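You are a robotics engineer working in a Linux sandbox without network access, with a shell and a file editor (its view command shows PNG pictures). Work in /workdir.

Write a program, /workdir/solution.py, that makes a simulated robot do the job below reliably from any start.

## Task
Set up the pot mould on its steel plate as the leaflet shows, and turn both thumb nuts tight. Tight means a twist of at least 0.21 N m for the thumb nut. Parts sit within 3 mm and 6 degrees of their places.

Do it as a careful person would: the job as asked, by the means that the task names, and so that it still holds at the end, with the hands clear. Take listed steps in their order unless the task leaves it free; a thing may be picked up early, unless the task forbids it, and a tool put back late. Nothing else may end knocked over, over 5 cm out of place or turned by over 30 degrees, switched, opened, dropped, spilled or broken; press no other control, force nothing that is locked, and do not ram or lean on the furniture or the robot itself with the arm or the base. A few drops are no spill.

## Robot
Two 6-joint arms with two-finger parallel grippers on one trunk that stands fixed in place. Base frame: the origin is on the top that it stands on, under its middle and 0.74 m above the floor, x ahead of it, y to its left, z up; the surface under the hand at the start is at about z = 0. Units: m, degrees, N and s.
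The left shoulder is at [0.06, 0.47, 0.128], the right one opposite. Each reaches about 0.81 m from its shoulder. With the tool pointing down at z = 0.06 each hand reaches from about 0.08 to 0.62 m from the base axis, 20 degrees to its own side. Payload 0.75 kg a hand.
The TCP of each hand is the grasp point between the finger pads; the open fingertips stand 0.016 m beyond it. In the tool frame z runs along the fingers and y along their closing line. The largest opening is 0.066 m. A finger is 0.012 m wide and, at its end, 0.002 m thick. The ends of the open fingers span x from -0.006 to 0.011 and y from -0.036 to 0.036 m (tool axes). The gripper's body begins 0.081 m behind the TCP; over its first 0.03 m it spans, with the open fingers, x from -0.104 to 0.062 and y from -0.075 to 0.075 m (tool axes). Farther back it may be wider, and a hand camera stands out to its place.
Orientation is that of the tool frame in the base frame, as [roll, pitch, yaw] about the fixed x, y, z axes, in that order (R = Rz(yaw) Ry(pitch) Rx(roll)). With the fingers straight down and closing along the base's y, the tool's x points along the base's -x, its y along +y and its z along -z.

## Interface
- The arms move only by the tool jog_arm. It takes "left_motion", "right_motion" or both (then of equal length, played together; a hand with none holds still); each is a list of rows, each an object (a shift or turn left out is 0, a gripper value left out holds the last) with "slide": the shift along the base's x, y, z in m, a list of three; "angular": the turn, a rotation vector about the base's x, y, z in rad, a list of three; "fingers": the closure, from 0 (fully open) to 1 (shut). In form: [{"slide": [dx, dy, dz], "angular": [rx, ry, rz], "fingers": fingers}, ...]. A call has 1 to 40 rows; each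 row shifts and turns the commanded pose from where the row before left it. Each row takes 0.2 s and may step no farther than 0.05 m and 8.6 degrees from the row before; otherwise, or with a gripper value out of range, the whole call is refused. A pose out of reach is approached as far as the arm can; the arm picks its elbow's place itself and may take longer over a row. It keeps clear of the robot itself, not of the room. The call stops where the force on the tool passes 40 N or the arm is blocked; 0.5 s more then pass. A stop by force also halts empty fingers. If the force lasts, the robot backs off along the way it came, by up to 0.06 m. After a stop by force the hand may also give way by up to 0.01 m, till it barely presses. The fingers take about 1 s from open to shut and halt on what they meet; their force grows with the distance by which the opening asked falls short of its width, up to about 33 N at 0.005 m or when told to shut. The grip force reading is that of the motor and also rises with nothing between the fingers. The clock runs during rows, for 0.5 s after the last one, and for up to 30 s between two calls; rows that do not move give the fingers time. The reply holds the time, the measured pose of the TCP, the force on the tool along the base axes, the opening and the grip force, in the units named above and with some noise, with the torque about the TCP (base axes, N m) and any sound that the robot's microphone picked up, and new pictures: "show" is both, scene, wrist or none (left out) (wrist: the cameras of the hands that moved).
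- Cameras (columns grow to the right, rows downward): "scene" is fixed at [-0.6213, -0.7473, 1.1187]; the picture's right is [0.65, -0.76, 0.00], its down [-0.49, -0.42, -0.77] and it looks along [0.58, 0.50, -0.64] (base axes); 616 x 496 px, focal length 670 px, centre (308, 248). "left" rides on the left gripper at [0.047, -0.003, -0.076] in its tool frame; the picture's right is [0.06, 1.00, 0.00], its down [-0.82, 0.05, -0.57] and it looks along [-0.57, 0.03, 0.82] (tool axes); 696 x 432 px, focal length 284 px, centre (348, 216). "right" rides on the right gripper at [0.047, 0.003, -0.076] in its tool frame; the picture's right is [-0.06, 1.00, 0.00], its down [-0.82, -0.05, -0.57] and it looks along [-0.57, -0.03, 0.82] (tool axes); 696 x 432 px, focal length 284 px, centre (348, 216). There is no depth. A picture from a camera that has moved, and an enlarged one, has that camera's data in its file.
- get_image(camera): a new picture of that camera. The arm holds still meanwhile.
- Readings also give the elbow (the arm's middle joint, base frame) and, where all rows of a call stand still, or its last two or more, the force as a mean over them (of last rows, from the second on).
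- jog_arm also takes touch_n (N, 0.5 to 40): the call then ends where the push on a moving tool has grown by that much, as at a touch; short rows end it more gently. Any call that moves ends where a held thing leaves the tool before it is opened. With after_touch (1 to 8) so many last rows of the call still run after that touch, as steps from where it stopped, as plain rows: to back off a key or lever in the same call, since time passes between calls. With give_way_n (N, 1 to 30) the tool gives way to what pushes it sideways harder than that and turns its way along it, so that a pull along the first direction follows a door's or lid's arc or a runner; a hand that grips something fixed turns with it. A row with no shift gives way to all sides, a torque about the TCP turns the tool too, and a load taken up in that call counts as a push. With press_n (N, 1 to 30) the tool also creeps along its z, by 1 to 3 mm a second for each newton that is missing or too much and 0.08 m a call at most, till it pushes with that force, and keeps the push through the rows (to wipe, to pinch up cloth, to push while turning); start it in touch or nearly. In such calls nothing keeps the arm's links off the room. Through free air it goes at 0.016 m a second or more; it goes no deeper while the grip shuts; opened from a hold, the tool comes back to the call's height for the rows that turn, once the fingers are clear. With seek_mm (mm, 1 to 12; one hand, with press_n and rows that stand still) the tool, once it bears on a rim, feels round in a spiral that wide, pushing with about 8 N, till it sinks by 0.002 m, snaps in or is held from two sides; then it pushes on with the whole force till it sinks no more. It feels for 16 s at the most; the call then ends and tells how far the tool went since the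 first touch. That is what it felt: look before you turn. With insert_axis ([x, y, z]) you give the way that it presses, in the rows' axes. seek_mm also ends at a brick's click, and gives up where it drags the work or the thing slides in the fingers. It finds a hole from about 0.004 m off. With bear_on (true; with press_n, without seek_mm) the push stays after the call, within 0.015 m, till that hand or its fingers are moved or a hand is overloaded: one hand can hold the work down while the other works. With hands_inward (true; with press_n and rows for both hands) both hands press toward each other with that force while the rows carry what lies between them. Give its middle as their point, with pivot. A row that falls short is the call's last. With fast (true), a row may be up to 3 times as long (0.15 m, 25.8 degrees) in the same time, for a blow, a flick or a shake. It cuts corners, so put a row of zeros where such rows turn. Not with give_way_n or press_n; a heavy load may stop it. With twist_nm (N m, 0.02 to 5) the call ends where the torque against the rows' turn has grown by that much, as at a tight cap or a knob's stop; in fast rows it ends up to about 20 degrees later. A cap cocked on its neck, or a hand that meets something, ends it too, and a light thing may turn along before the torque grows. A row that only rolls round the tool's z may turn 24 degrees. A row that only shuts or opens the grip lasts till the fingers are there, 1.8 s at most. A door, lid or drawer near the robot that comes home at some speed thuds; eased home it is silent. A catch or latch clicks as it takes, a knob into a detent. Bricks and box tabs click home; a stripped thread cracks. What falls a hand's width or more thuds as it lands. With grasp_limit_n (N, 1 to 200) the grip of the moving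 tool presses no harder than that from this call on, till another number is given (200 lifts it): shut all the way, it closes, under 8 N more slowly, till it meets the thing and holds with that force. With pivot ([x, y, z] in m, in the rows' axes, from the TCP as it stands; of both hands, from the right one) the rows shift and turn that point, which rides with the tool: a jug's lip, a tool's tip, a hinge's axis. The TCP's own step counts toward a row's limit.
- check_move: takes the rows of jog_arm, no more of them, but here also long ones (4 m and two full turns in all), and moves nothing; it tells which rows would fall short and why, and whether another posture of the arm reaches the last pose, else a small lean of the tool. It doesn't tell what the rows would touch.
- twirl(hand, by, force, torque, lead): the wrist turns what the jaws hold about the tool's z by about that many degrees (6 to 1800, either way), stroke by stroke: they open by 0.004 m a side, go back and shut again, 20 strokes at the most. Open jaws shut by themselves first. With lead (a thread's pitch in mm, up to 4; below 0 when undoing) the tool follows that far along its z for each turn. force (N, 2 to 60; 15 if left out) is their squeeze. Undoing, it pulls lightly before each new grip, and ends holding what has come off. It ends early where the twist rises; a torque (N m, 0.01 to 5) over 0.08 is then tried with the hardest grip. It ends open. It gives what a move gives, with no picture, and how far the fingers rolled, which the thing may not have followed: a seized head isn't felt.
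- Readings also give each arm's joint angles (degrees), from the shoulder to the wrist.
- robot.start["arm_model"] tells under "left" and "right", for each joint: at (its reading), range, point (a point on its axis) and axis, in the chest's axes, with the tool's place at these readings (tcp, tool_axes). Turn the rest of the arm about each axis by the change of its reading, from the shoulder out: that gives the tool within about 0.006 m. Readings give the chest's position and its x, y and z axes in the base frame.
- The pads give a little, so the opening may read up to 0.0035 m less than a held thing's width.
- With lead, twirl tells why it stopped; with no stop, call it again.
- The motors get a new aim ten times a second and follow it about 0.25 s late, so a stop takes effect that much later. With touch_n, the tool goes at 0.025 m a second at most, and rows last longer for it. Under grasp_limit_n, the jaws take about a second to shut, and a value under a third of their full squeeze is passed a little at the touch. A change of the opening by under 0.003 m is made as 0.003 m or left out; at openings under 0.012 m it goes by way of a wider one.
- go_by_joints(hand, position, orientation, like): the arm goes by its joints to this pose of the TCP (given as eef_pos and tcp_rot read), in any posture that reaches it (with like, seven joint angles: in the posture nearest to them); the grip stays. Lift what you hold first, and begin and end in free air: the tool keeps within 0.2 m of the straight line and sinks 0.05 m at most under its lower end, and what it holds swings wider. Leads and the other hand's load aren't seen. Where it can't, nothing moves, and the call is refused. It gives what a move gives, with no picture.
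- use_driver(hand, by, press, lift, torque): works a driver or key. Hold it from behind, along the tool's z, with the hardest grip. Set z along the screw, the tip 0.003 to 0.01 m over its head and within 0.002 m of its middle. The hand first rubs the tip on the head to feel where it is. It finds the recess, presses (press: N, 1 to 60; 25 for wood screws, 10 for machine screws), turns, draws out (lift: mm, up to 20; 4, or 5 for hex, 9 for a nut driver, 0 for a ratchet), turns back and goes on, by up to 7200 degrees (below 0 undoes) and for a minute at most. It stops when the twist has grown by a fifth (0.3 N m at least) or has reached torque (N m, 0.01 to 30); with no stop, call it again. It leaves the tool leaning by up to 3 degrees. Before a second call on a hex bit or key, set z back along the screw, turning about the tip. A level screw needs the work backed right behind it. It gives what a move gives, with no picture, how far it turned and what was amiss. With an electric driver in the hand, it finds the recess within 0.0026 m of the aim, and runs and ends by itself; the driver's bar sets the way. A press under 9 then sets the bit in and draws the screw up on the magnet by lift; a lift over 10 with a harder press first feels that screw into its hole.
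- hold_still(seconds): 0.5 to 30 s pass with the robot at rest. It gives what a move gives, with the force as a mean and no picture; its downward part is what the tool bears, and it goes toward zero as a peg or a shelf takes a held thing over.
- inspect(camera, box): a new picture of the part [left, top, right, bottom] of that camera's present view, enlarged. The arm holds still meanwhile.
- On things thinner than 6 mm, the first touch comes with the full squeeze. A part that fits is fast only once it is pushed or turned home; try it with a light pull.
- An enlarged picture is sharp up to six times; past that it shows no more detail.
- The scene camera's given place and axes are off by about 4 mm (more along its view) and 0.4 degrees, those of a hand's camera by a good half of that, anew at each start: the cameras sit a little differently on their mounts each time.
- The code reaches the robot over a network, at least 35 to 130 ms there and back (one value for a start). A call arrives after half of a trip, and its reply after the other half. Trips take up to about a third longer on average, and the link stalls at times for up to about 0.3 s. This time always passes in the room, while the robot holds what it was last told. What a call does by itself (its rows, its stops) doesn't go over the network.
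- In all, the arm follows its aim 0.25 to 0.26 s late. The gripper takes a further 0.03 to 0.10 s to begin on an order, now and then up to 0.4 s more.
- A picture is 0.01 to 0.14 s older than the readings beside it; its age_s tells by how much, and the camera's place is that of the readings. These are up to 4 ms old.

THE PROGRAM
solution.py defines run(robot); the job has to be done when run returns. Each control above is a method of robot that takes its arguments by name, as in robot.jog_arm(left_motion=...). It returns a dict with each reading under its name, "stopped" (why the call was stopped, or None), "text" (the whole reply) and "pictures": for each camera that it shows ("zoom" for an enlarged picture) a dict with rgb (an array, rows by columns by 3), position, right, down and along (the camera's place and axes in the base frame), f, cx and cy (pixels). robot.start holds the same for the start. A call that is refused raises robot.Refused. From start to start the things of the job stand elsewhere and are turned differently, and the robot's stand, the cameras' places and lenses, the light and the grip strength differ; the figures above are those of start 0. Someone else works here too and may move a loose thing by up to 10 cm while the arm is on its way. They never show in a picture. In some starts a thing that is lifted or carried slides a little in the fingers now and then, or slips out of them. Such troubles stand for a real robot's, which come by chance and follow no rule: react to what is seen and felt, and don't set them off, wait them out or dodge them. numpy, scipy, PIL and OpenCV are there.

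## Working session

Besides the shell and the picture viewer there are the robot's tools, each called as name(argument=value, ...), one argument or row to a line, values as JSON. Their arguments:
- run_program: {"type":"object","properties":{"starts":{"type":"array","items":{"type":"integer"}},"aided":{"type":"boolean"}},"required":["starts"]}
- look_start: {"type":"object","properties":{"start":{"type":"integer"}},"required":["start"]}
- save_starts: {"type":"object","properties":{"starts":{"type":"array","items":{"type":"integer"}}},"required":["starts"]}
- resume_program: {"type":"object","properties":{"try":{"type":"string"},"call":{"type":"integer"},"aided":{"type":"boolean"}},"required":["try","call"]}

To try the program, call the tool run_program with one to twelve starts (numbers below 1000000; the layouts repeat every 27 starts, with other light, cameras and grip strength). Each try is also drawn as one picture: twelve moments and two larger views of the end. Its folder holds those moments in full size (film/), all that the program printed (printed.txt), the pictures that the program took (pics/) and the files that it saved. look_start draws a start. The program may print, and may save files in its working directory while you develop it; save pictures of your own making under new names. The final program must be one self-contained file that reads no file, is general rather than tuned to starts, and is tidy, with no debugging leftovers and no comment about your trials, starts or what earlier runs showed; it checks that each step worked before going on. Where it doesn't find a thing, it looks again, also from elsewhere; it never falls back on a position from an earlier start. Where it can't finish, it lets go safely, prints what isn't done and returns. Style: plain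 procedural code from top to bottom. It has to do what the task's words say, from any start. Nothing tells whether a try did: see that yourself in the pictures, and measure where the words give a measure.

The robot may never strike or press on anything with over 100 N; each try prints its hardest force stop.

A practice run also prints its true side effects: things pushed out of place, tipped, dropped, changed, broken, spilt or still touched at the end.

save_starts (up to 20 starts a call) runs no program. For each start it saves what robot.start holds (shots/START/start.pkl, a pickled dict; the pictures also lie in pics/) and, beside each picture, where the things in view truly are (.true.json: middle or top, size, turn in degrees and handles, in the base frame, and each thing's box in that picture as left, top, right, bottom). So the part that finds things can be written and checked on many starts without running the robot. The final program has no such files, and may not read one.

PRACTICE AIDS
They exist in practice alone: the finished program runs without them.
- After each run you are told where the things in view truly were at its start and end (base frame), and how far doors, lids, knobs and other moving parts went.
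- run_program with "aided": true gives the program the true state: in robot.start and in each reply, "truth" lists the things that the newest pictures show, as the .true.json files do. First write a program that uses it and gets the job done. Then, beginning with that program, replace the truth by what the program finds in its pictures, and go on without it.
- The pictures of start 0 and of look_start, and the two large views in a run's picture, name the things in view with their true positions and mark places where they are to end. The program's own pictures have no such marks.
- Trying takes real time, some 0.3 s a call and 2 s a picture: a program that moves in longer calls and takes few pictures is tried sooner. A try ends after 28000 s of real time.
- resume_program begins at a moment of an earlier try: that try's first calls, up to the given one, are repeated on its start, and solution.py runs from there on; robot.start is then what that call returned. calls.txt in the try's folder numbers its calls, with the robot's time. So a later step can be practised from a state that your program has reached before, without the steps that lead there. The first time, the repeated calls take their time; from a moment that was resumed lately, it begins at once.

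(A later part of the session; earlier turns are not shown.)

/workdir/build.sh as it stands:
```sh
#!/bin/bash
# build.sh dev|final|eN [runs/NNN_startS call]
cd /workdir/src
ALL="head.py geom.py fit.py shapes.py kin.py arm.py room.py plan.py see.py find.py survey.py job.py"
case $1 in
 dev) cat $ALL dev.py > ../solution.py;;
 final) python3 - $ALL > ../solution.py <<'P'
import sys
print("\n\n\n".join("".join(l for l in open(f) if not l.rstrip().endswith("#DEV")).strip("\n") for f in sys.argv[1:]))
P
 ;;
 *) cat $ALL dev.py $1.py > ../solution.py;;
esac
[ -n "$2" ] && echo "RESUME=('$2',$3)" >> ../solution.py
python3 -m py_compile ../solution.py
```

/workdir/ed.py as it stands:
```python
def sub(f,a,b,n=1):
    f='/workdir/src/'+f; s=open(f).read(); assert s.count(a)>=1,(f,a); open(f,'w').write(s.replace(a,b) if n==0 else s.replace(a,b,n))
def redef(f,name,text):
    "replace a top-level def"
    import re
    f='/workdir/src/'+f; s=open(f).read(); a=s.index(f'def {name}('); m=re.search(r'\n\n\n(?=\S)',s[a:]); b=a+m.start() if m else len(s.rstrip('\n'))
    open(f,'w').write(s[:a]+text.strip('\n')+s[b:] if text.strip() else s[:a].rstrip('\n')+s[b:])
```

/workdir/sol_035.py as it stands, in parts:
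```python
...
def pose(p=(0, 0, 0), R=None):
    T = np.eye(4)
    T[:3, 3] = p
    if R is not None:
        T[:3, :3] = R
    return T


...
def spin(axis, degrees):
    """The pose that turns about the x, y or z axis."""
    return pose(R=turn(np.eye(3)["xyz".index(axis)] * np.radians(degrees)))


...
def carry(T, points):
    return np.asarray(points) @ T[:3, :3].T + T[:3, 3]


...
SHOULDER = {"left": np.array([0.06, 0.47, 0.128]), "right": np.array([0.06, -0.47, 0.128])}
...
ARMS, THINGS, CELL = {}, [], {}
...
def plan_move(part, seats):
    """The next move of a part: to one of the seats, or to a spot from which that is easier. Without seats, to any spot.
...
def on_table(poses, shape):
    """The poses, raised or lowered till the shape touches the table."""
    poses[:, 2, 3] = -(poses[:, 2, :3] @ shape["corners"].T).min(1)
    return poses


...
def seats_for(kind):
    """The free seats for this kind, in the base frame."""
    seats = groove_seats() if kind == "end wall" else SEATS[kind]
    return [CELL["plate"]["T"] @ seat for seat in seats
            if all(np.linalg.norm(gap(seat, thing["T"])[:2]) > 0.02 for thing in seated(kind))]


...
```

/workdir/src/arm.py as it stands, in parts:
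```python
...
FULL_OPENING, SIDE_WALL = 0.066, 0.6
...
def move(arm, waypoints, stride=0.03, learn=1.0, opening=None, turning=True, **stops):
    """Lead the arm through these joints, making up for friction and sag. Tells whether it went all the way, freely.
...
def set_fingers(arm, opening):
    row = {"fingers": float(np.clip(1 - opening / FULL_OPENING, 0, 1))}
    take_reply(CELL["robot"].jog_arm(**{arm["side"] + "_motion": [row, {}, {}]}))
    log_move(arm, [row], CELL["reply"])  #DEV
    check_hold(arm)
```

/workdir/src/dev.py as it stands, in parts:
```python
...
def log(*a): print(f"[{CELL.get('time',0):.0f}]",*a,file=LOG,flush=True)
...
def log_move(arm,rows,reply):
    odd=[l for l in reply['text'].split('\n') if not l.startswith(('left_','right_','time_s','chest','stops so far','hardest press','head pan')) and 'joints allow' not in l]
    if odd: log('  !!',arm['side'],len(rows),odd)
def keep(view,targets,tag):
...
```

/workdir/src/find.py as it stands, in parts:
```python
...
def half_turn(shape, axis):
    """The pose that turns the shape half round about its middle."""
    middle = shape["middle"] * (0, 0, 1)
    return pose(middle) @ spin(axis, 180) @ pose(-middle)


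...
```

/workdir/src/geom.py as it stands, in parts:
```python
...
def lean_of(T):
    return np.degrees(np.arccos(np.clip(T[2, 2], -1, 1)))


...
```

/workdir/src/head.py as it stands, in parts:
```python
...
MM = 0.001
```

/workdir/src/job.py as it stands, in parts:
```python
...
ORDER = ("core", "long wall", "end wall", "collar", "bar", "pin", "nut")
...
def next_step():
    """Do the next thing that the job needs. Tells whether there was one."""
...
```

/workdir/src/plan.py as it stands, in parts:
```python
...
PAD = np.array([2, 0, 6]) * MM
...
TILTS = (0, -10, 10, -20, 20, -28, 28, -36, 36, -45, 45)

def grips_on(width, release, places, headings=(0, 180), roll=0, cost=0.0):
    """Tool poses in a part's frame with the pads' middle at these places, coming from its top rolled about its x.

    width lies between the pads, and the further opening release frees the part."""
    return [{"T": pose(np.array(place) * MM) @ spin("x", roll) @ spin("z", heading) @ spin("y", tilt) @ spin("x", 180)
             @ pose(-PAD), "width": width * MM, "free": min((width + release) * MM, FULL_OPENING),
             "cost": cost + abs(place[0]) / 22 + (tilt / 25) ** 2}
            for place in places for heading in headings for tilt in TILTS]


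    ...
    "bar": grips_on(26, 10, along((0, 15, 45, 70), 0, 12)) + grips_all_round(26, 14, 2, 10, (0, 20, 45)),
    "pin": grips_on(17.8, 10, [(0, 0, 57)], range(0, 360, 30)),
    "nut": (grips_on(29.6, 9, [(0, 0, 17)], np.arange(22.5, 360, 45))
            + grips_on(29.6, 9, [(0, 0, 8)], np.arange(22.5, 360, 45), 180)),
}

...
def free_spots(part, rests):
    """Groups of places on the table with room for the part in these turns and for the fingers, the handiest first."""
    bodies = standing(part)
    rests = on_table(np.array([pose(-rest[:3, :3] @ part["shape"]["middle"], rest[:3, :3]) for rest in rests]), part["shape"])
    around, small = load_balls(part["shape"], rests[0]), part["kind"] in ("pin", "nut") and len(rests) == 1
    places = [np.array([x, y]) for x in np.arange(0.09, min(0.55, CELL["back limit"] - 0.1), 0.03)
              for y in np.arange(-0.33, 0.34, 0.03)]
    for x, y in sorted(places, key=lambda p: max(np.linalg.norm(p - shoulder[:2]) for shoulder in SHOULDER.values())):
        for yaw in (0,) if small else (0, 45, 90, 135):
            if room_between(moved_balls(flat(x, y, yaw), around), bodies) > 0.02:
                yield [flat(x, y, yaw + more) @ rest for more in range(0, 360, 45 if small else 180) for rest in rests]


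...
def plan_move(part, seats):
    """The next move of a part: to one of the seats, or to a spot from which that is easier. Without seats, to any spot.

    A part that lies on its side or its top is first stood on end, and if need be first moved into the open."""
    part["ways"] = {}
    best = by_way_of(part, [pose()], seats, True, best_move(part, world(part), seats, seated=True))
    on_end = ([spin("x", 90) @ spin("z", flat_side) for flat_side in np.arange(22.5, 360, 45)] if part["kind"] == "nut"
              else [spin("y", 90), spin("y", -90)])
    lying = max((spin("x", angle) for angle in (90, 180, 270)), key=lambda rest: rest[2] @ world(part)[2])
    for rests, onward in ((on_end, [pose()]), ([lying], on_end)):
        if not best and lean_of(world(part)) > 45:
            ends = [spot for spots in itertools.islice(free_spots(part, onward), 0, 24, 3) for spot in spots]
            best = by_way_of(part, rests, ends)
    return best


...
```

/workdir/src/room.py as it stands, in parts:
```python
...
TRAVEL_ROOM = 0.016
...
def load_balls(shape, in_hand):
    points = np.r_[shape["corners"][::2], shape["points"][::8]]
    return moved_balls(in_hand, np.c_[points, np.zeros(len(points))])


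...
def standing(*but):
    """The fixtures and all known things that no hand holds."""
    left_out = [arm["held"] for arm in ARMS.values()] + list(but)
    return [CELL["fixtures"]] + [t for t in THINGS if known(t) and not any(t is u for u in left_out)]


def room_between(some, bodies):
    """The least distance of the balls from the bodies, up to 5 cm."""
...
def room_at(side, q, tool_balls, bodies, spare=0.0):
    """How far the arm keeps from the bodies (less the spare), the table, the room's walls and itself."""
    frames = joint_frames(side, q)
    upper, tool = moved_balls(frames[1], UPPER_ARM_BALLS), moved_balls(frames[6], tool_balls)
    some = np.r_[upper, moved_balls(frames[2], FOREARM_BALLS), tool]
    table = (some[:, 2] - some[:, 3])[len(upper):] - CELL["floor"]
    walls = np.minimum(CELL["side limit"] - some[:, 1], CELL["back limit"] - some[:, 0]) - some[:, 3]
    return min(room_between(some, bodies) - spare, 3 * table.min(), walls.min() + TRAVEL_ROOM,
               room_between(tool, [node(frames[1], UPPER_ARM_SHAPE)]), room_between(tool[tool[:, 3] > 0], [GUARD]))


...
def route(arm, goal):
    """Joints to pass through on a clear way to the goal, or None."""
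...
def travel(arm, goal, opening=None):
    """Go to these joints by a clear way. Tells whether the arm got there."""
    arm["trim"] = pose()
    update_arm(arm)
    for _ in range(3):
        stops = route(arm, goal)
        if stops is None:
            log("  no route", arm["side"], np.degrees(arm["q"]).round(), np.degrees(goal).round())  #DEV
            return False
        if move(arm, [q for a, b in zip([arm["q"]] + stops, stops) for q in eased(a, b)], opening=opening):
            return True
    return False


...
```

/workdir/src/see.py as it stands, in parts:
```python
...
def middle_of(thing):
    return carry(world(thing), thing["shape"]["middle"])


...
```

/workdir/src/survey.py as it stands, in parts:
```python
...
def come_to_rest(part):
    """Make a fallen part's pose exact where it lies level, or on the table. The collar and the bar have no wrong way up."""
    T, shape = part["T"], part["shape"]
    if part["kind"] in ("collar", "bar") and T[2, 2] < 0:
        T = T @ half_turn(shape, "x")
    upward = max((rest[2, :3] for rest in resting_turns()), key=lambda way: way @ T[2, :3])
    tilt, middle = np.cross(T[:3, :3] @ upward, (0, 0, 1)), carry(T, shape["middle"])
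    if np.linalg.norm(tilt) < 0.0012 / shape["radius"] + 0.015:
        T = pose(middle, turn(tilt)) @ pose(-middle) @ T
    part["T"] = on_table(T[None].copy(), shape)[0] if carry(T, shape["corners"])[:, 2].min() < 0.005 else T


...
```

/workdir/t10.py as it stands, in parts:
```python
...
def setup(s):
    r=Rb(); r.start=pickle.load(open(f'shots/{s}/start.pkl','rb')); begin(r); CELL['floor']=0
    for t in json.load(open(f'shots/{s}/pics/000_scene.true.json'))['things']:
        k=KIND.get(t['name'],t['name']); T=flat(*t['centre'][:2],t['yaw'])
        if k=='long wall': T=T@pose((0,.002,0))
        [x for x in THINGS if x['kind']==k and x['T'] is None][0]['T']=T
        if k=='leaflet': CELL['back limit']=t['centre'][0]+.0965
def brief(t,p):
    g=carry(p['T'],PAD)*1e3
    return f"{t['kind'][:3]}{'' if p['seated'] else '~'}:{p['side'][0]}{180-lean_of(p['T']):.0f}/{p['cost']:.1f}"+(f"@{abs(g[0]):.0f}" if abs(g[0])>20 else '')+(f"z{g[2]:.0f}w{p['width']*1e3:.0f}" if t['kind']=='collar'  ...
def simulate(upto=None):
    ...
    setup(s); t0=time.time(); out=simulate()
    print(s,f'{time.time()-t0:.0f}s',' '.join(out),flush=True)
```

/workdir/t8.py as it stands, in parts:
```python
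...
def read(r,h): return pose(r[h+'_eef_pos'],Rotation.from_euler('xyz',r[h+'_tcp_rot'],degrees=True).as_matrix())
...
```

```bash
cd /workdir; python3 - <<'P'
from ed import *
sub('room.py','''        if move(arm, [q for a, b in zip([arm["q"]] + stops''','''        log("   route", arm["side"], [np.degrees(q).round() for q in [arm["q"]] + stops]) if len(stops) > 1 else None  #DEV
        if move(arm, [q for a, b in zip([arm["q"]] + stops''')
s=open('src/dev.py').read()
s=s.replace("if odd: log('  !!',arm['side'],len(rows),odd)","if odd: log('  !!',arm['side'],len(rows),odd,reply[arm['side']+'_joint angles'])")
open('src/dev.py','w').write(s)
P
cat > src/e15.py <<'E'
def assemble():
    next_step()
E
./build.sh e15 runs/035_start62 231
```

```text
(no output)
```

resume_program(
  try="035_start62",
  call=231,
)

```text
start 62: the program ran to its end; ended at 436 s after 24 calls; force stops 0; side effects: mould end is still touched; picture: runs/036_start62/film.png
truly, at the start (base frame, m): mould plate middle [0.331, -0.088, 0.051], turned -83.0 degrees; mould core middle [0.154, -0.255, 0.023], turned -47.0 degrees; long wall middle [0.149, 0.228, 0.031], turned 53.0 degrees; end wall middle [0.367, 0.167, 0.031], turned -73.0 degrees; long wall middle [0.269, 0.226, 0.031], turned 84.0 degrees; end wall middle [0.325, 0.131, 0.031], turned -90.0 degrees; collar middle [0.419, -0.357, 0.006], turned -3.0 degrees; clamp bar middle [0.146, -0.02, 0.007], turned -101.0 degrees; drain pin middle [0.357, 0.413, 0.03], turned -37.0 degrees; drain pin middle [0.467, 0.174, 0.03], turned 168.0 degrees; thumb nut middle [0.43, 0.113, 0.009], turned 158.0 degrees; thumb nut middle [0.491, -0.114, 0.009], turned 98.0 degrees; pin holder middle [0.418,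 0.305, 0.011], turned -90.0 degrees; leaflet middle [0.594, 0.25, 0.133], turned -90.0 degrees
truly, at the end (base frame, m): mould plate middle [0.331, -0.088, 0.051], turned -83.0 degrees; mould core middle [0.331, -0.088, 0.033], turned -84.0 degrees; long wall middle [0.283, -0.093, 0.041], turned -83.0 degrees; end wall middle [0.323, -0.022, 0.041], turned -173.0 degrees; long wall middle [0.378, -0.082, 0.041], turned 97.0 degrees; end wall middle [0.411, -0.338, 0.392], turned 160.0 degrees; collar middle [0.419, -0.357, 0.006], turned -3.0 degrees; clamp bar middle [0.146, -0.02, 0.007], turned -101.0 degrees; drain pin middle [0.357, 0.413, 0.03], turned -37.0 degrees; drain pin middle [0.467, 0.174, 0.03], turned 168.0 degrees; thumb nut middle [0.43, 0.113, 0.009], turned 158.0 degrees; thumb nut middle [0.491, -0.114, 0.009], turned 98.0 degrees; pin holder middle [0.418, 0.305, 0.011], turned -90.0 degrees; leaflet middle [0.594, 0.25, 0.133], turned -90.0 degrees
Not done: the right arm finds no clear way
```

```bash
cd /workdir; grep -E "route|!!" runs/036_start62/log.txt | cut -c1-420 | head -12
```

```text
[388]    route right [array([125., -12., 147., -84.,  47., 124.]), array([ 95.,   7.,  98., -42.,  78.,  55.]), array([86., 24., 77.,  0., 79., -4.])]
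[408]    route right [array([86., 25., 77., -0., 79., -4.]), array([ 94., -32.,  42., -37., 119.,  58.]), array([48., 14., 85.,  0., 81., 42.])]
[417]   !! right 52 ["right hand out of reach, approached as far as the arm can: row 30 (row 30: the arm can't take that pose from this posture; short by 0.008 m and 1.0 degrees)"] [79.1, -28.0, 0.0, 43.5, -27.5, 114.9, 55.6]
[422]   !! right 31 ['right hand out of reach, approached as far as the arm can: row 16 (row 16: joint 5 at its end (1 is at the shoulder); short by 0.029 m and 6.0 degrees)'] [166.6, -76.2, 0.0, 68.4, -94.2, 125.9, 100.0]
[424]   !! right 16 ['right hand out of reach, approached as far as the arm can: row 1 (row 1: joint 5 at its end (1 is at the shoulder); short by 0.011 m and 3.0 degrees)'] [168.1, -77.9, 0.0, 69.8, -95.1, 125.9, 101.1]
[431]   !! right 16 ['right hand out of reach, approached as far as the arm can: row 1 (row 1: joint 5 at its end (1 is at the shoulder); short by 0.011 m and 4.0 degrees)'] [169.6, -79.6, 0.0, 71.3, -96.1, 125.9, 101.3]
[433]   !! right 16 ['right hand out of reach, approached as far as the arm can: row 1 (row 1: joint 5 at its end (1 is at the shoulder); short by 0.011 m and 3.0 degrees)'] [171.0, -81.2, 0.0, 72.9, -97.1, 125.9, 101.9]
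[435]   !! right 16 ['right hand out of reach, approached as far as the arm can: row 1 (row 1: joint 5 at its end (1 is at the shoulder); short by 0.011 m and 4.0 degrees)'] [172.5, -82.7, 0.0, 73.9, -98.1, 125.9, 102.0]
```

```bash
cd /workdir; python3 - <<'P'
from ed import *
sub('room.py','''    """How far the arm keeps from the bodies (less the spare), the table, the room's walls and itself."""''','''    """How far the arm keeps from the bodies (less the spare), the table, the room's walls, itself and its waist's axis."""''')
sub('room.py','''    return min(room_between(some, bodies) - spare, 3 * table.min(), walls.min() + TRAVEL_ROOM,
''','''    wrist_ahead = (frames[3][:2, 3] - SHOULDER[side][:2]) @ frames[0][:2, 0]
    return min(room_between(some, bodies) - spare, 3 * table.min(), walls.min() + TRAVEL_ROOM, wrist_ahead - 0.075,
''')
P
./build.sh dev
cat > t29.py <<'E'
import sys; A=sys.argv[1:]; sys.argv=sys.argv[:1]
exec(open('t10.py').read())
rng=np.random.default_rng(int(A[0]))
RESTS={'core':[('x',90),('x',180),('y',90)],'long wall':[('x',90),('x',270),('x',-83)],'end wall':[('x',90)],'bar':[('x',90)],'pin':[('y',85.5)],'nut':[('x',180),('x',90)]}
for s in map(int,A[1:]):
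  for k,rs in RESTS.items():
    for ax,an in rs:
        setup(s); simulate(k); t=[t for t in THINGS if t['kind']==k][rng.integers(2) if k not in('core','bar') else 0]
        a,b=t['T'][:2,3],CELL['plate']['T'][:2,3]
        for _ in range(500):
            p=a+(b-a)*rng.uniform(-.1,.6)+rng.normal(size=2)*.025
            R=spin('z',rng.uniform(0,360))@spin(ax,an)@(spin('z',22.5) if k=='nut' else pose())
            T=on_table((pose(np.r_[p,0])@R@pose(-t['shape']['middle']))[None],t['shape'])[0]
            if room_between(load_balls(t['shape'],T),standing(t))>0.004: break
        t['T']=T; t['fell']=True; out=[]; t0=time.time()
        for i in range(5):
            p=plan_move(t,seats_for(k))
            if not p: out.append('NONE'); break
            out.append(brief(t,p)[3:]+str(p['end'][2,:3].round().astype(int)).replace(' ','')); t['T']=p['end']
            if p['seated']: break
        print(s,k,ax,an,carry(T,t['shape']['middle'])[:2].round(2),f'{time.time()-t0:.0f}s',' '.join(out),flush=True)
E
(timeout 550 python3 t29.py 1 0 5 12 > /tmp/a.txt 2>&1 &  timeout 550 python3 t29.py 2 3 20 16 > /tmp/b.txt 2>&1; wait); cat /tmp/a.txt /tmp/b.txt
```

```text
0 core x 90 [ 0.22 -0.23] 3s ~:r90/9.3[100] ~:l36/5.3[001] :r0/0.0[001]
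0 core x 180 [ 0.21 -0.23] 3s ~:r135/9.3[-100] ~:r36/5.5[001] :r0/0.1[001]
0 core y 90 [ 0.18 -0.26] 0s :r36/4.3[001]
0 long wall x 90 [0.39 0.42] 13s ~:l90/6.8[010] ~:r90/9.6[100] :r36/3.0[001]
0 long wall x 270 [0.31 0.19] 15s ~:l90/8.3[0-10] ~:r90/10.8[-100] :r36/3.0[001]
0 long wall x -83 [0.35 0.16] 4s ~:l90/14.5@54[100] :r36/2.7[001]
0 end wall x 90 [0.33 0.3 ] 3s ~:l90/12.6[100] :l36/4.8@30[001]
0 bar x 90 [0.21 0.25] 6s ~:l90/9.6[100] :l36/3.4[001]
0 pin y 85.5 [-0.01  0.19] 3s NONE
0 nut x 180 [ 0.47 -0.02] 1s ~:r135/14.9[-100] :l45/5.1[001]
0 nut x 90 [ 0.52 -0.04] 1s NONE
5 core x 90 [ 0.21 -0.18] 3s ~:r90/9.2[100] :r36/5.1[001]
5 core x 180 [ 0.24 -0.22] 4s ~:r135/9.2[100] :r36/4.8[001]
5 core y 90 [ 0.18 -0.25] 1s ~:r36/5.3[001] :r0/0.1[001]
5 long wall x 90 [0.05 0.16] 3s ~:l90/9.2[100] :r36/2.8[001]
5 long wall x 270 [0.05 0.23] 3s ~:l90/13.9@45[-100] :r36/3.5[001]
5 long wall x -83 [0.16 0.26] 11s ~:l90/10.4[0-10] ~:r90/11.1[100] :l36/3.2[001]
5 end wall x 90 [0.41 0.12] 2s ~:l90/12.8@27[-100] :r36/3.0[001]
5 bar x 90 [ 0.2  -0.07] 7s ~:l90/9.7[100] :l36/3.3[001]
5 pin y 85.5 [0.33 0.15] 2s NONE
5 nut x 180 [0.39 0.15] 3s ~:l135/15.0[100] :r45/5.1[001]
5 nut x 90 [0.38 0.1 ] 1s NONE
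12 core x 90 [ 0.01 -0.2 ] 3s ~:r90/9.2[-100] ~:l36/5.9[001] :r0/0.1[001]
12 core x 180 [ 0.08 -0.21] 3s ~:l135/10.1[-100] :r45/6.0@38[001]
12 core y 90 [ 0.15 -0.24] 1s ~:r36/5.0[001] :r0/0.1[001]
12 long wall x 90 [0.04 0.26] 5s ~:r90/12.0@51[-100] ~:l36/5.8[001] :r0/0.3[001]
12 long wall x 270 [0.19 0.21] 17s ~:l90/8.2[0-10] ~:l90/10.9[-100] ~:l36/5.8[001] :r0/0.3[001]
12 long wall x -83 [0.08 0.25] 3s ~:l90/13.5@54[100] :l36/3.1[001]
12 end wall x 90 [0.24 0.36] 4s ~:l90/11.5[100] :r36/3.8[001]
12 bar x 90 [ 0.22 -0.03] 5s ~:r90/11.3[-100] ~:l36/5.6[001] :r0/0.1[001]
12 pin y 85.5 [-0.04  0.21] 0s :l45/4.9[001]
12 nut x 180 [ 0.25 -0.23] 2s ~:r135/14.5[-100] :l45/5.2[001]
12 nut x 90 [0.13 0.16] 0s :l36/2.6[001]
3 core x 90 [ 0.08 -0.17] 3s ~:r90/9.0[100] :r36/4.5[001]
3 core x 180 [ 0.08 -0.14] 3s ~:r135/8.9[100] ~:r36/5.1[001] :r10/0.2[001]
3 core y 90 [ 0.09 -0.13] 0s :r36/5.1[001]
3 long wall x 90 [0.11 0.21] 3s ~:r90/12.8@51[100] :l36/3.0[001]
3 long wall x 270 [0.07 0.16] 3s ~:l90/13.1@45[100] :r36/3.0[001]
3 long wall x -83 [0.11 0.19] 10s ~:l90/13.7@49[0-10] ~:r90/11.2@30[100] :l36/3.0[001]
3 end wall x 90 [0.29 0.21] 3s ~:l90/10.9[100] :l36/3.2[001]
3 bar x 90 [ 0.14 -0.02] 17s ~:l90/16.3@45[-100] :r45/5.9@45[001]
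3 pin y 85.5 [0.17 0.18] 0s :l45/5.4[001]
3 nut x 180 [ 0.39 -0.02] 3s ~:r135/12.4[100] :l36/3.4[001]
3 nut x 90 [0.35 0.23] 1s ~:l135/10.2[010] :r36/3.3[001]
20 core x 90 [ 0.15 -0.16] 3s ~:r90/9.4[-100] :r36/4.9[001]
20 core x 180 [ 0.2  -0.21] 3s ~:r135/9.6[-100] :r36/5.2[001]
20 core y 90 [ 0.11 -0.16] 0s :r36/5.2[001]
20 long wall x 90 [0.23 0.23] 5s ~:l90/10.7@24[100] ~:l36/5.7[001] :r0/0.2[001]
20 long wall x 270 [0.08 0.18] 5s ~:l90/12.8@20[100] ~:l36/5.8[001] :r0/0.3[001]
20 long wall x -83 [0.2  0.25] 14s ~:l90/9.2[0-10] ~:l90/10.7[100] ~:l36/5.5[001] :r0/0.2[001]
20 end wall x 90 [0.43 0.05] 9s ~:l90/8.6[010] ~:l90/11.4[-100] :r36/3.3[001]
20 bar x 90 [ 0.19 -0.  ] 11s ~:l90/9.6[-100] ~:l36/6.1[001] :r10/0.7[001]
20 pin y 85.5 [0.31 0.23] 3s NONE
20 nut x 180 [0.31 0.03] 3s ~:l135/14.2[-100] :r45/5.0[001]
20 nut x 90 [ 0.3  -0.03] 1s ~:l135/13.1[010] :r45/5.0[001]
16 core x 90 [ 0.04 -0.29] 3s ~:r90/9.1[-100] ~:r36/5.4[001] :r0/0.1[001]
16 core x 180 [ 0.03 -0.3 ] 3s ~:r135/9.0[-100] :r36/4.5[001]
16 core y 90 [ 0.08 -0.28] 1s ~:r36/5.2[001] :r0/0.0[001]
16 long wall x 90 [-0.13  0.26] 4s ~:l90/9.5[100] :r36/4.6[001]
16 long wall x 270 [-0.1   0.24] 3s ~:l90/10.6[-100] :r36/3.0[001]
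16 long wall x -83 [0.04 0.16] 7s ~:l90/8.9[0-10] ~:l90/10.7[100] :r36/3.0[001]
16 end wall x 90 [0.09 0.17] 9s ~:l90/8.1[010] ~:r90/13.3@27[100] :l36/4.8[001]
16 bar x 90 [-0.16 -0.26] 3s ~:r90/9.3[100] :r36/2.9[001]
16 pin y 85.5 [0.12 0.14] 0s :l45/5.5[001]
16 nut x 180 [0.3  0.04] 4s ~:r135/12.8[-100] :r36/3.4[001]
16 nut x 90 [0.33 0.  ] 2s NONE
```

```bash
cd /workdir; python3 - <<'P'
from ed import *
redef('plan.py','grips_on','''def grips_on(width, release, places, headings=(0, 180), roll=0, cost=0.0, tilts=TILTS):
    """Tool poses in a part's frame with the pads' middle at these places, coming from its top rolled about its x.

    width lies between the pads, and the further opening release frees the part."""
    return [{"T": pose(np.array(place) * MM) @ spin("x", roll) @ spin("z", heading) @ spin("y", tilt) @ spin("x", 180)
             @ pose(-PAD), "width": width * MM, "free": min((width + release) * MM, FULL_OPENING),
             "cost": cost + abs(place[0]) / 22 + (abs(tilt) % 90 / 25) ** 2}
            for place in places for heading in headings for tilt in tilts]
''')
sub('plan.py','''    "pin": grips_on(17.8, 10, [(0, 0, 57)], range(0, 360, 30)),
    "nut": (grips_on(29.6, 9, [(0, 0, 17)], np.arange(22.5, 360, 45))
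            + grips_on(29.6, 9, [(0, 0, 8)], np.arange(22.5, 360, 45), 180)),
''','''    "pin": grips_on(17.8, 10, [(0, 0, 57)], range(0, 360, 30)) + grips_on(17.8, 10, [(0, 0, 50)], tilts=(90, -90)),
    "nut": (grips_on(29.6, 9, [(0, 0, 17)], NUT_FLATS) + grips_on(29.6, 9, [(0, 0, 8)], NUT_FLATS, 180)
            + grips_on(29.6, 9, [(0, 0, 12)], NUT_FLATS, tilts=(90, -90))),
''')
sub('plan.py','''

def grips_on(''','''NUT_FLATS = np.arange(22.5, 360, 45)
# The turns that stand a part on end, or in which the round kinds lie.
ON_END = {"nut": [spin("x", 90) @ spin("z", side) for side in NUT_FLATS], "pin": [spin("y", 85)]}


def grips_on(''')
sub('plan.py','''    on_end = ([spin("x", 90) @ spin("z", flat_side) for flat_side in np.arange(22.5, 360, 45)] if part["kind"] == "nut"
              else [spin("y", 90), spin("y", -90)])
''','''    on_end = ON_END.get(part["kind"], [spin("y", 90), spin("y", -90)])
''')
sub('plan.py','part["kind"] in ("pin", "nut") and len(rests) == 1','part["kind"] in ON_END and lean_of(rests[0]) < 1')
sub('plan.py','''    around, small = load_balls(part["shape"], rests[0]), part''','''    around, all_alike = load_balls(part["shape"], rests[0]), part''')
sub('plan.py','if small else','if all_alike else',0)
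sub('survey.py','''        T = T @ half_turn(shape, "x")
''','''        T = T @ half_turn(shape, "x")
    if part["kind"] == "pin":
        T = T @ spin("z", np.degrees(np.arctan2(-T[2, 1], -T[2, 0])))
''')
sub('survey.py','''    """Make a fallen part's pose exact where it lies level, or on the table. The collar and the bar have no wrong way up."""''','''    """Make a fallen part's pose exact where it lies level, or on the table, and take the handiest of those that look the same."""''')
P
./build.sh dev; sed -i "s/^RESTS=.*/RESTS={'pin':[('y',85)]*4,'nut':[('x',180),('x',90),('x',90),('x',90)]}/" t29.py
(timeout 550 python3 t29.py 1 0 5 12 > /tmp/a.txt 2>&1 &  timeout 550 python3 t29.py 2 3 20 16 > /tmp/b.txt 2>&1; wait); cat /tmp/a.txt /tmp/b.txt
```

```text
0 pin y 85 [0.22 0.08] 6s ~:l90/8.3[-100] :r45/5.3[001]
0 pin y 85 [0.16 0.1 ] 0s :l45/5.3[001]
0 pin y 85 [0.23 0.05] 5s ~:l90/8.3[-100] :r45/5.3[001]
0 pin y 85 [ 0.25 -0.01] 5s ~:l90/9.3[-100] :r45/5.3[001]
0 nut x 180 [0.37 0.14] 2s ~:l135/14.6[-100] :r45/5.1[001]
0 nut x 90 [0.41 0.23] 3s NONE
0 nut x 90 [0.39 0.13] 1s ~:l135/14.4[010] :r45/5.1[001]
0 nut x 90 [ 0.46 -0.03] 2s NONE
5 pin y 85 [0.41 0.38] 0s :l45/5.9[001]
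5 pin y 85 [0.4 0.5] 3s NONE
5 pin y 85 [0.36 0.35] 3s NONE
5 pin y 85 [0.37 0.15] 6s ~:l90/8.3[-100] :r45/5.2[001]
5 nut x 180 [0.19 0.18] 3s ~:r135/14.3[-100] :l45/5.2[001]
5 nut x 90 [0.22 0.15] 0s :l36/3.3[001]
5 nut x 90 [0.23 0.12] 0s :l36/3.3[001]
5 nut x 90 [0.45 0.04] 2s NONE
12 pin y 85 [-0.    0.16] 6s ~:l90/8.9[-100] :r45/5.2[001]
12 pin y 85 [-0.    0.19] 0s :l45/5.2[001]
12 pin y 85 [0.26 0.05] 6s ~:l90/8.3[-100] :l45/5.2[001]
12 pin y 85 [0.26 0.06] 0s :l45/5.3[001]
12 nut x 180 [0.17 0.08] 3s ~:l135/14.6[100] :r45/5.1[001]
12 nut x 90 [ 0.25 -0.16] 3s NONE
12 nut x 90 [0.13 0.11] 0s :l36/3.0[001]
12 nut x 90 [ 0.23 -0.16] 3s NONE
3 pin y 85 [0.21 0.2 ] 6s ~:l90/8.6[-100] :r45/5.5[001]
3 pin y 85 [0.26 0.15] 5s NONE
3 pin y 85 [0.23 0.22] 5s ~:l90/8.8[-100] :r45/5.5[001]
3 pin y 85 [0.19 0.17] 5s ~:l90/8.6[-100] :l45/5.5[001]
3 nut x 180 [0.36 0.28] 4s ~:l135/11.0[010] :l36/2.8[001]
3 nut x 90 [0.28 0.24] 0s :l36/3.4[001]
3 nut x 90 [ 0.45 -0.05] 4s NONE
3 nut x 90 [0.34 0.28] 0s :l36/3.0[001]
20 pin y 85 [0.23 0.35] 3s NONE
20 pin y 85 [0.42 0.21] 0s :l45/5.8[001]
20 pin y 85 [0.2  0.33] 2s NONE
20 pin y 85 [0.43 0.12] 4s ~:l90/8.6[-100] :r45/5.2[001]
20 nut x 180 [0.32 0.01] 3s ~:l135/14.2[-100] :r45/5.0[001]
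20 nut x 90 [0.34 0.  ] 1s ~:l90/6.7[010] :r36/2.7[001]
20 nut x 90 [0.37 0.02] 1s ~:l90/5.9[010] :l45/3.9[001]
20 nut x 90 [0.29 0.15] 0s :l45/4.5[001]
16 pin y 85 [0.19 0.14] 3s NONE
16 pin y 85 [0.   0.23] 0s :l45/5.1[001]
16 pin y 85 [0.15 0.2 ] 4s ~:l90/8.3[-100] :l45/5.2[001]
16 pin y 85 [0.17 0.38] 0s :l45/5.1[001]
16 nut x 180 [0.3  0.05] 4s ~:r135/12.3[010] :l36/3.7[001]
16 nut x 90 [0.32 0.04] 2s ~:r135/10.8[010] :l45/4.1[001]
16 nut x 90 [0.33 0.06] 2s NONE
16 nut x 90 [ 0.3  -0.11] 1s ~:r90/8.0[010] :r45/3.8[001]
```

```bash
cd /workdir; cat >> t29.py <<'E'
        if out[-1]=='NONE':
            near=sorted((round(room_between(load_balls(t['shape'],T),[b])*1e3),b.get('kind','fix')) for b in standing(t))[:2]
            ok=[(s_[0],n) for (st,sp),w in t['ways'].items() if st==t['T'].tobytes() for (s_,n,b),v in w.items() if v]
            print('     near',near,'ways ok',len(ok),'of',sum(len(w) for (st,sp),w in t['ways'].items() if st==t['T'].tobytes()),sorted(set(ok))[:8],'axis',T[:3,2].round(2))
E
(timeout 550 python3 t29.py 1 0 5 12 > /tmp/a.txt 2>&1 &  timeout 550 python3 t29.py 2 3 20 16 > /tmp/b.txt 2>&1; wait); cat /tmp/a.txt /tmp/b.txt | grep -A1 NONE | grep -v "^--"
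```

```text
0 nut x 90 [0.41 0.23] 5s NONE
     near [(7, 'holder'), (50, 'bar')] ways ok 0 of 16 [] axis [-0.89 -0.46  0.  ]
0 nut x 90 [ 0.46 -0.03] 4s NONE
     near [(15, 'collar'), (15, 'plate')] ways ok 0 of 4 [] axis [ 0.86 -0.51  0.  ]
5 pin y 85 [0.4 0.5] 5s NONE
     near [(50, 'bar'), (50, 'collar')] ways ok 0 of 10 [] axis [0.78 0.62 0.09]
5 pin y 85 [0.36 0.35] 4s NONE
     near [(11, 'holder'), (13, 'pin')] ways ok 0 of 2 [] axis [-0.9   0.42  0.09]
5 nut x 90 [0.45 0.04] 3s NONE
     near [(18, 'plate'), (27, 'leaflet')] ways ok 0 of 4 [] axis [0.75 0.66 0.  ]
12 nut x 90 [ 0.25 -0.16] 4s NONE
     near [(4, 'plate'), (41, 'end wall')] ways ok 0 of 16 [] axis [ 0.99 -0.11  0.  ]
12 nut x 90 [ 0.23 -0.16] 4s NONE
     near [(24, 'plate'), (50, 'bar')] ways ok 0 of 8 [] axis [-0.36 -0.93  0.  ]
3 pin y 85 [0.26 0.15] 5s NONE
     near [(6, 'plate'), (30, 'pin')] ways ok 0 of 10 [] axis [-0.99 -0.1   0.09]
3 nut x 90 [ 0.45 -0.05] 4s NONE
     near [(45, 'long wall'), (50, 'bar')] ways ok 0 of 8 [] axis [-0.98 -0.22  0.  ]
20 pin y 85 [0.23 0.35] 3s NONE
     near [(50, 'bar'), (50, 'collar')] ways ok 0 of 4 [] axis [-0.42  0.91  0.09]
20 pin y 85 [0.2  0.33] 3s NONE
     near [(50, 'bar'), (50, 'collar')] ways ok 0 of 4 [] axis [-0.32  0.94  0.09]
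16 pin y 85 [0.19 0.14] 4s NONE
     near [(41, 'leaflet'), (47, 'plate')] ways ok 0 of 12 [] axis [ 0.26 -0.96  0.09]
16 nut x 90 [0.33 0.06] 3s NONE
     near [(25, 'leaflet'), (45, 'plate')] ways ok 0 of 12 [] axis [-0.81  0.58  0.  ]
```

```bash
cd /workdir; python3 - <<'P'
from ed import *
sub('plan.py','(abs(tilt) % 90 / 25) ** 2','(((tilt + 45) % 90 - 45) / 25) ** 2')
sub('plan.py','tilts=(90, -90)','tilts=SIDE_TILTS',0)
sub('plan.py','NUT_FLATS = np','SIDE_TILTS = [side + tilt for side in (90, -90) for tilt in (0, -15, 15, -30, 30)]\nNUT_FLATS = np')
P
./build.sh dev
(timeout 550 python3 t29.py 1 0 5 12 > /tmp/a.txt 2>&1 &  timeout 550 python3 t29.py 2 3 20 16 > /tmp/b.txt 2>&1; wait); cat /tmp/a.txt /tmp/b.txt | grep -A1 NONE | grep -v "^--"; cat /tmp/a.txt /tmp/b.txt | grep -v "NONE\|near" | awk '{print $7,$8,$9,$10}' | head -20
cat > src/e16.py <<'E'
TODO=list(ORDER); RNG=np.random.default_rng(int(time.time()*1000)%100000)
_put=put
def put(arm,part,plan):
    if part["kind"] in TODO and "up" in plan:
        TODO.remove(part["kind"])
        stops=route(arm,plan["down"][-1])
        if stops:
            path=[q for a,b in zip([arm["q"]]+stops,stops) for q in np.linspace(a,b,12)[1:]]
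            k=RNG.integers(1,int(0.7*len(path)))
            move(arm,path[:k])
            log("EXP dropping",part["kind"],middle_of(part).round(3))
            move(arm,path[k:k+4],opening=arm["opening"]+0.005)
            set_fingers(arm,0)
    _put(arm,part,plan)
def tighten(nut): nut["tight"]=True
E
./build.sh e16
```

```text
0 nut x 90 [0.41 0.23] 7s NONE
     near [(7, 'holder'), (50, 'bar')] ways ok 0 of 32 [] axis [-0.89 -0.46  0.  ]
0 nut x 90 [ 0.46 -0.03] 5s NONE
     near [(15, 'collar'), (15, 'plate')] ways ok 0 of 8 [] axis [ 0.86 -0.51  0.  ]
5 nut x 90 [0.45 0.04] 6s NONE
     near [(18, 'plate'), (27, 'leaflet')] ways ok 0 of 8 [] axis [0.75 0.66 0.  ]
12 nut x 90 [ 0.25 -0.16] 9s NONE
     near [(4, 'plate'), (41, 'end wall')] ways ok 0 of 32 [] axis [ 0.99 -0.11  0.  ]
3 pin y 85 [0.26 0.15] 5s NONE
     near [(6, 'plate'), (30, 'pin')] ways ok 0 of 26 [] axis [-0.99 -0.1   0.09]
16 nut x 90 [0.33 0.06] 7s NONE
     near [(25, 'leaflet'), (45, 'plate')] ways ok 0 of 24 [] axis [-0.81  0.58  0.  ]
7s ~:l90/8.3[-100] :r45/5.3[001] 
] 0s :l45/5.3[001] 
7s ~:l90/8.3[-100] :r45/5.3[001] 
-0.01] 8s ~:l90/9.3[-100] :r45/5.3[001]
3s ~:l135/14.6[-100] :r45/5.1[001] 
1s ~:l75/6.8[010] :l36/2.7[001] 
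0s :l45/5.9[001]  
7s ~:l105/9.2[-100] :l45/5.3[001] 
7s ~:l75/8.7[-100] :r45/5.2[001] 
7s ~:l90/8.3[-100] :r45/5.2[001] 
4s ~:r135/14.3[-100] :l45/5.2[001] 
0s :l36/3.3[001]  
0s :l36/3.3[001]  
8s ~:l75/8.6[-100] :r45/5.2[001] 
0s :l45/5.2[001]  
7s ~:l90/8.3[-100] :l45/5.2[001] 
0s :l45/5.3[001]  
3s ~:l135/14.6[100] :r45/5.1[001] 
0s :l36/3.0[001]  
-0.16] 2s ~:r75/5.9[010] :r36/2.7[001]
```

```bash
cd /workdir && ls && ls src && cat build.sh && cat src/e16.py && wc -l src/*.py
```

```text
__pycache__
build.sh
caldims.py
cols.pkl
cols2.pkl
cols3.pkl
dims.pkl
dv.py
ed.py
hands.pkl
lg.sh
mont.py
pics
poses.pkl
runs
shots
sol_035.py
solution.py
src
src_bak1
src_bak2
src_bak3
src_bak4
start0
t1.py
t10.py
t11.py
t12.py
t13.py
t14.py
t15.py
t16.py
t17.py
t18.py
t19.py
t2.py
t20.py
t21.py
t22.py
t23.py
t24.py
t25.py
t26.py
t27.py
t28.py
t29.py
t3.py
t4.py
t5.py
t6.py
t7.py
t8.py
t9.py
v
aid.py
arm.py
dev.py
dev0.py
e1.py
e10.py
e11.py
e12.py
e13.py
e14.py
e15.py
e16.py
e2.py
e3.py
e4.py
e5.py
e6.py
e7.py
e8.py
e9.py
find.py
fit.py
geom.py
head.py
job.py
kin.py
plan.py
room.py
see.py
shapes.py
survey.py
#!/bin/bash
# build.sh dev|final|eN [runs/NNN_startS call]
cd /workdir/src
ALL="head.py geom.py fit.py shapes.py kin.py arm.py room.py plan.py see.py find.py survey.py job.py"
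case $1 in
 dev) cat $ALL dev.py > ../solution.py;;
 final) python3 - $ALL > ../solution.py <<'P'
import sys
print("\n\n\n".join("".join(l for l in open(f) if not l.rstrip().endswith("#DEV")).strip("\n") for f in sys.argv[1:]))
P
 ;;
 *) cat $ALL dev.py $1.py > ../solution.py;;
esac
[ -n "$2" ] && echo "RESUME=('$2',$3)" >> ../solution.py
python3 -m py_compile ../solution.py
TODO=list(ORDER); RNG=np.random.default_rng(int(time.time()*1000)%100000)
_put=put
def put(arm,part,plan):
    if part["kind"] in TODO and "up" in plan:
        TODO.remove(part["kind"])
        stops=route(arm,plan["down"][-1])
        if stops:
            path=[q for a,b in zip([arm["q"]]+stops,stops) for q in np.linspace(a,b,12)[1:]]
            k=RNG.integers(1,int(0.7*len(path)))
            move(arm,path[:k])
            log("EXP dropping",part["kind"],middle_of(part).round(3))
            move(arm,path[k:k+4],opening=arm["opening"]+0.005)
            set_fingers(arm,0)
    _put(arm,part,plan)
def tighten(nut): nut["tight"]=True
    19 src/aid.py
   186 src/arm.py
    53 src/dev.py
    34 src/dev0.py
    19 src/e1.py
    27 src/e10.py
    20 src/e11.py
    21 src/e12.py
    31 src/e13.py
    26 src/e14.py
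     2 src/e15.py
    15 src/e16.py
    17 src/e2.py
    31 src/e3.py
    22 src/e4.py
    32 src/e5.py
     6 src/e6.py
    33 src/e7.py
    21 src/e8.py
     9 src/e9.py
   231 src/find.py
   195 src/fit.py
   141 src/geom.py
    11 src/head.py
   553 src/job.py
    36 src/kin.py
   187 src/plan.py
   168 src/room.py
   243 src/see.py
    89 src/shapes.py
   131 src/survey.py
  2609 total
```

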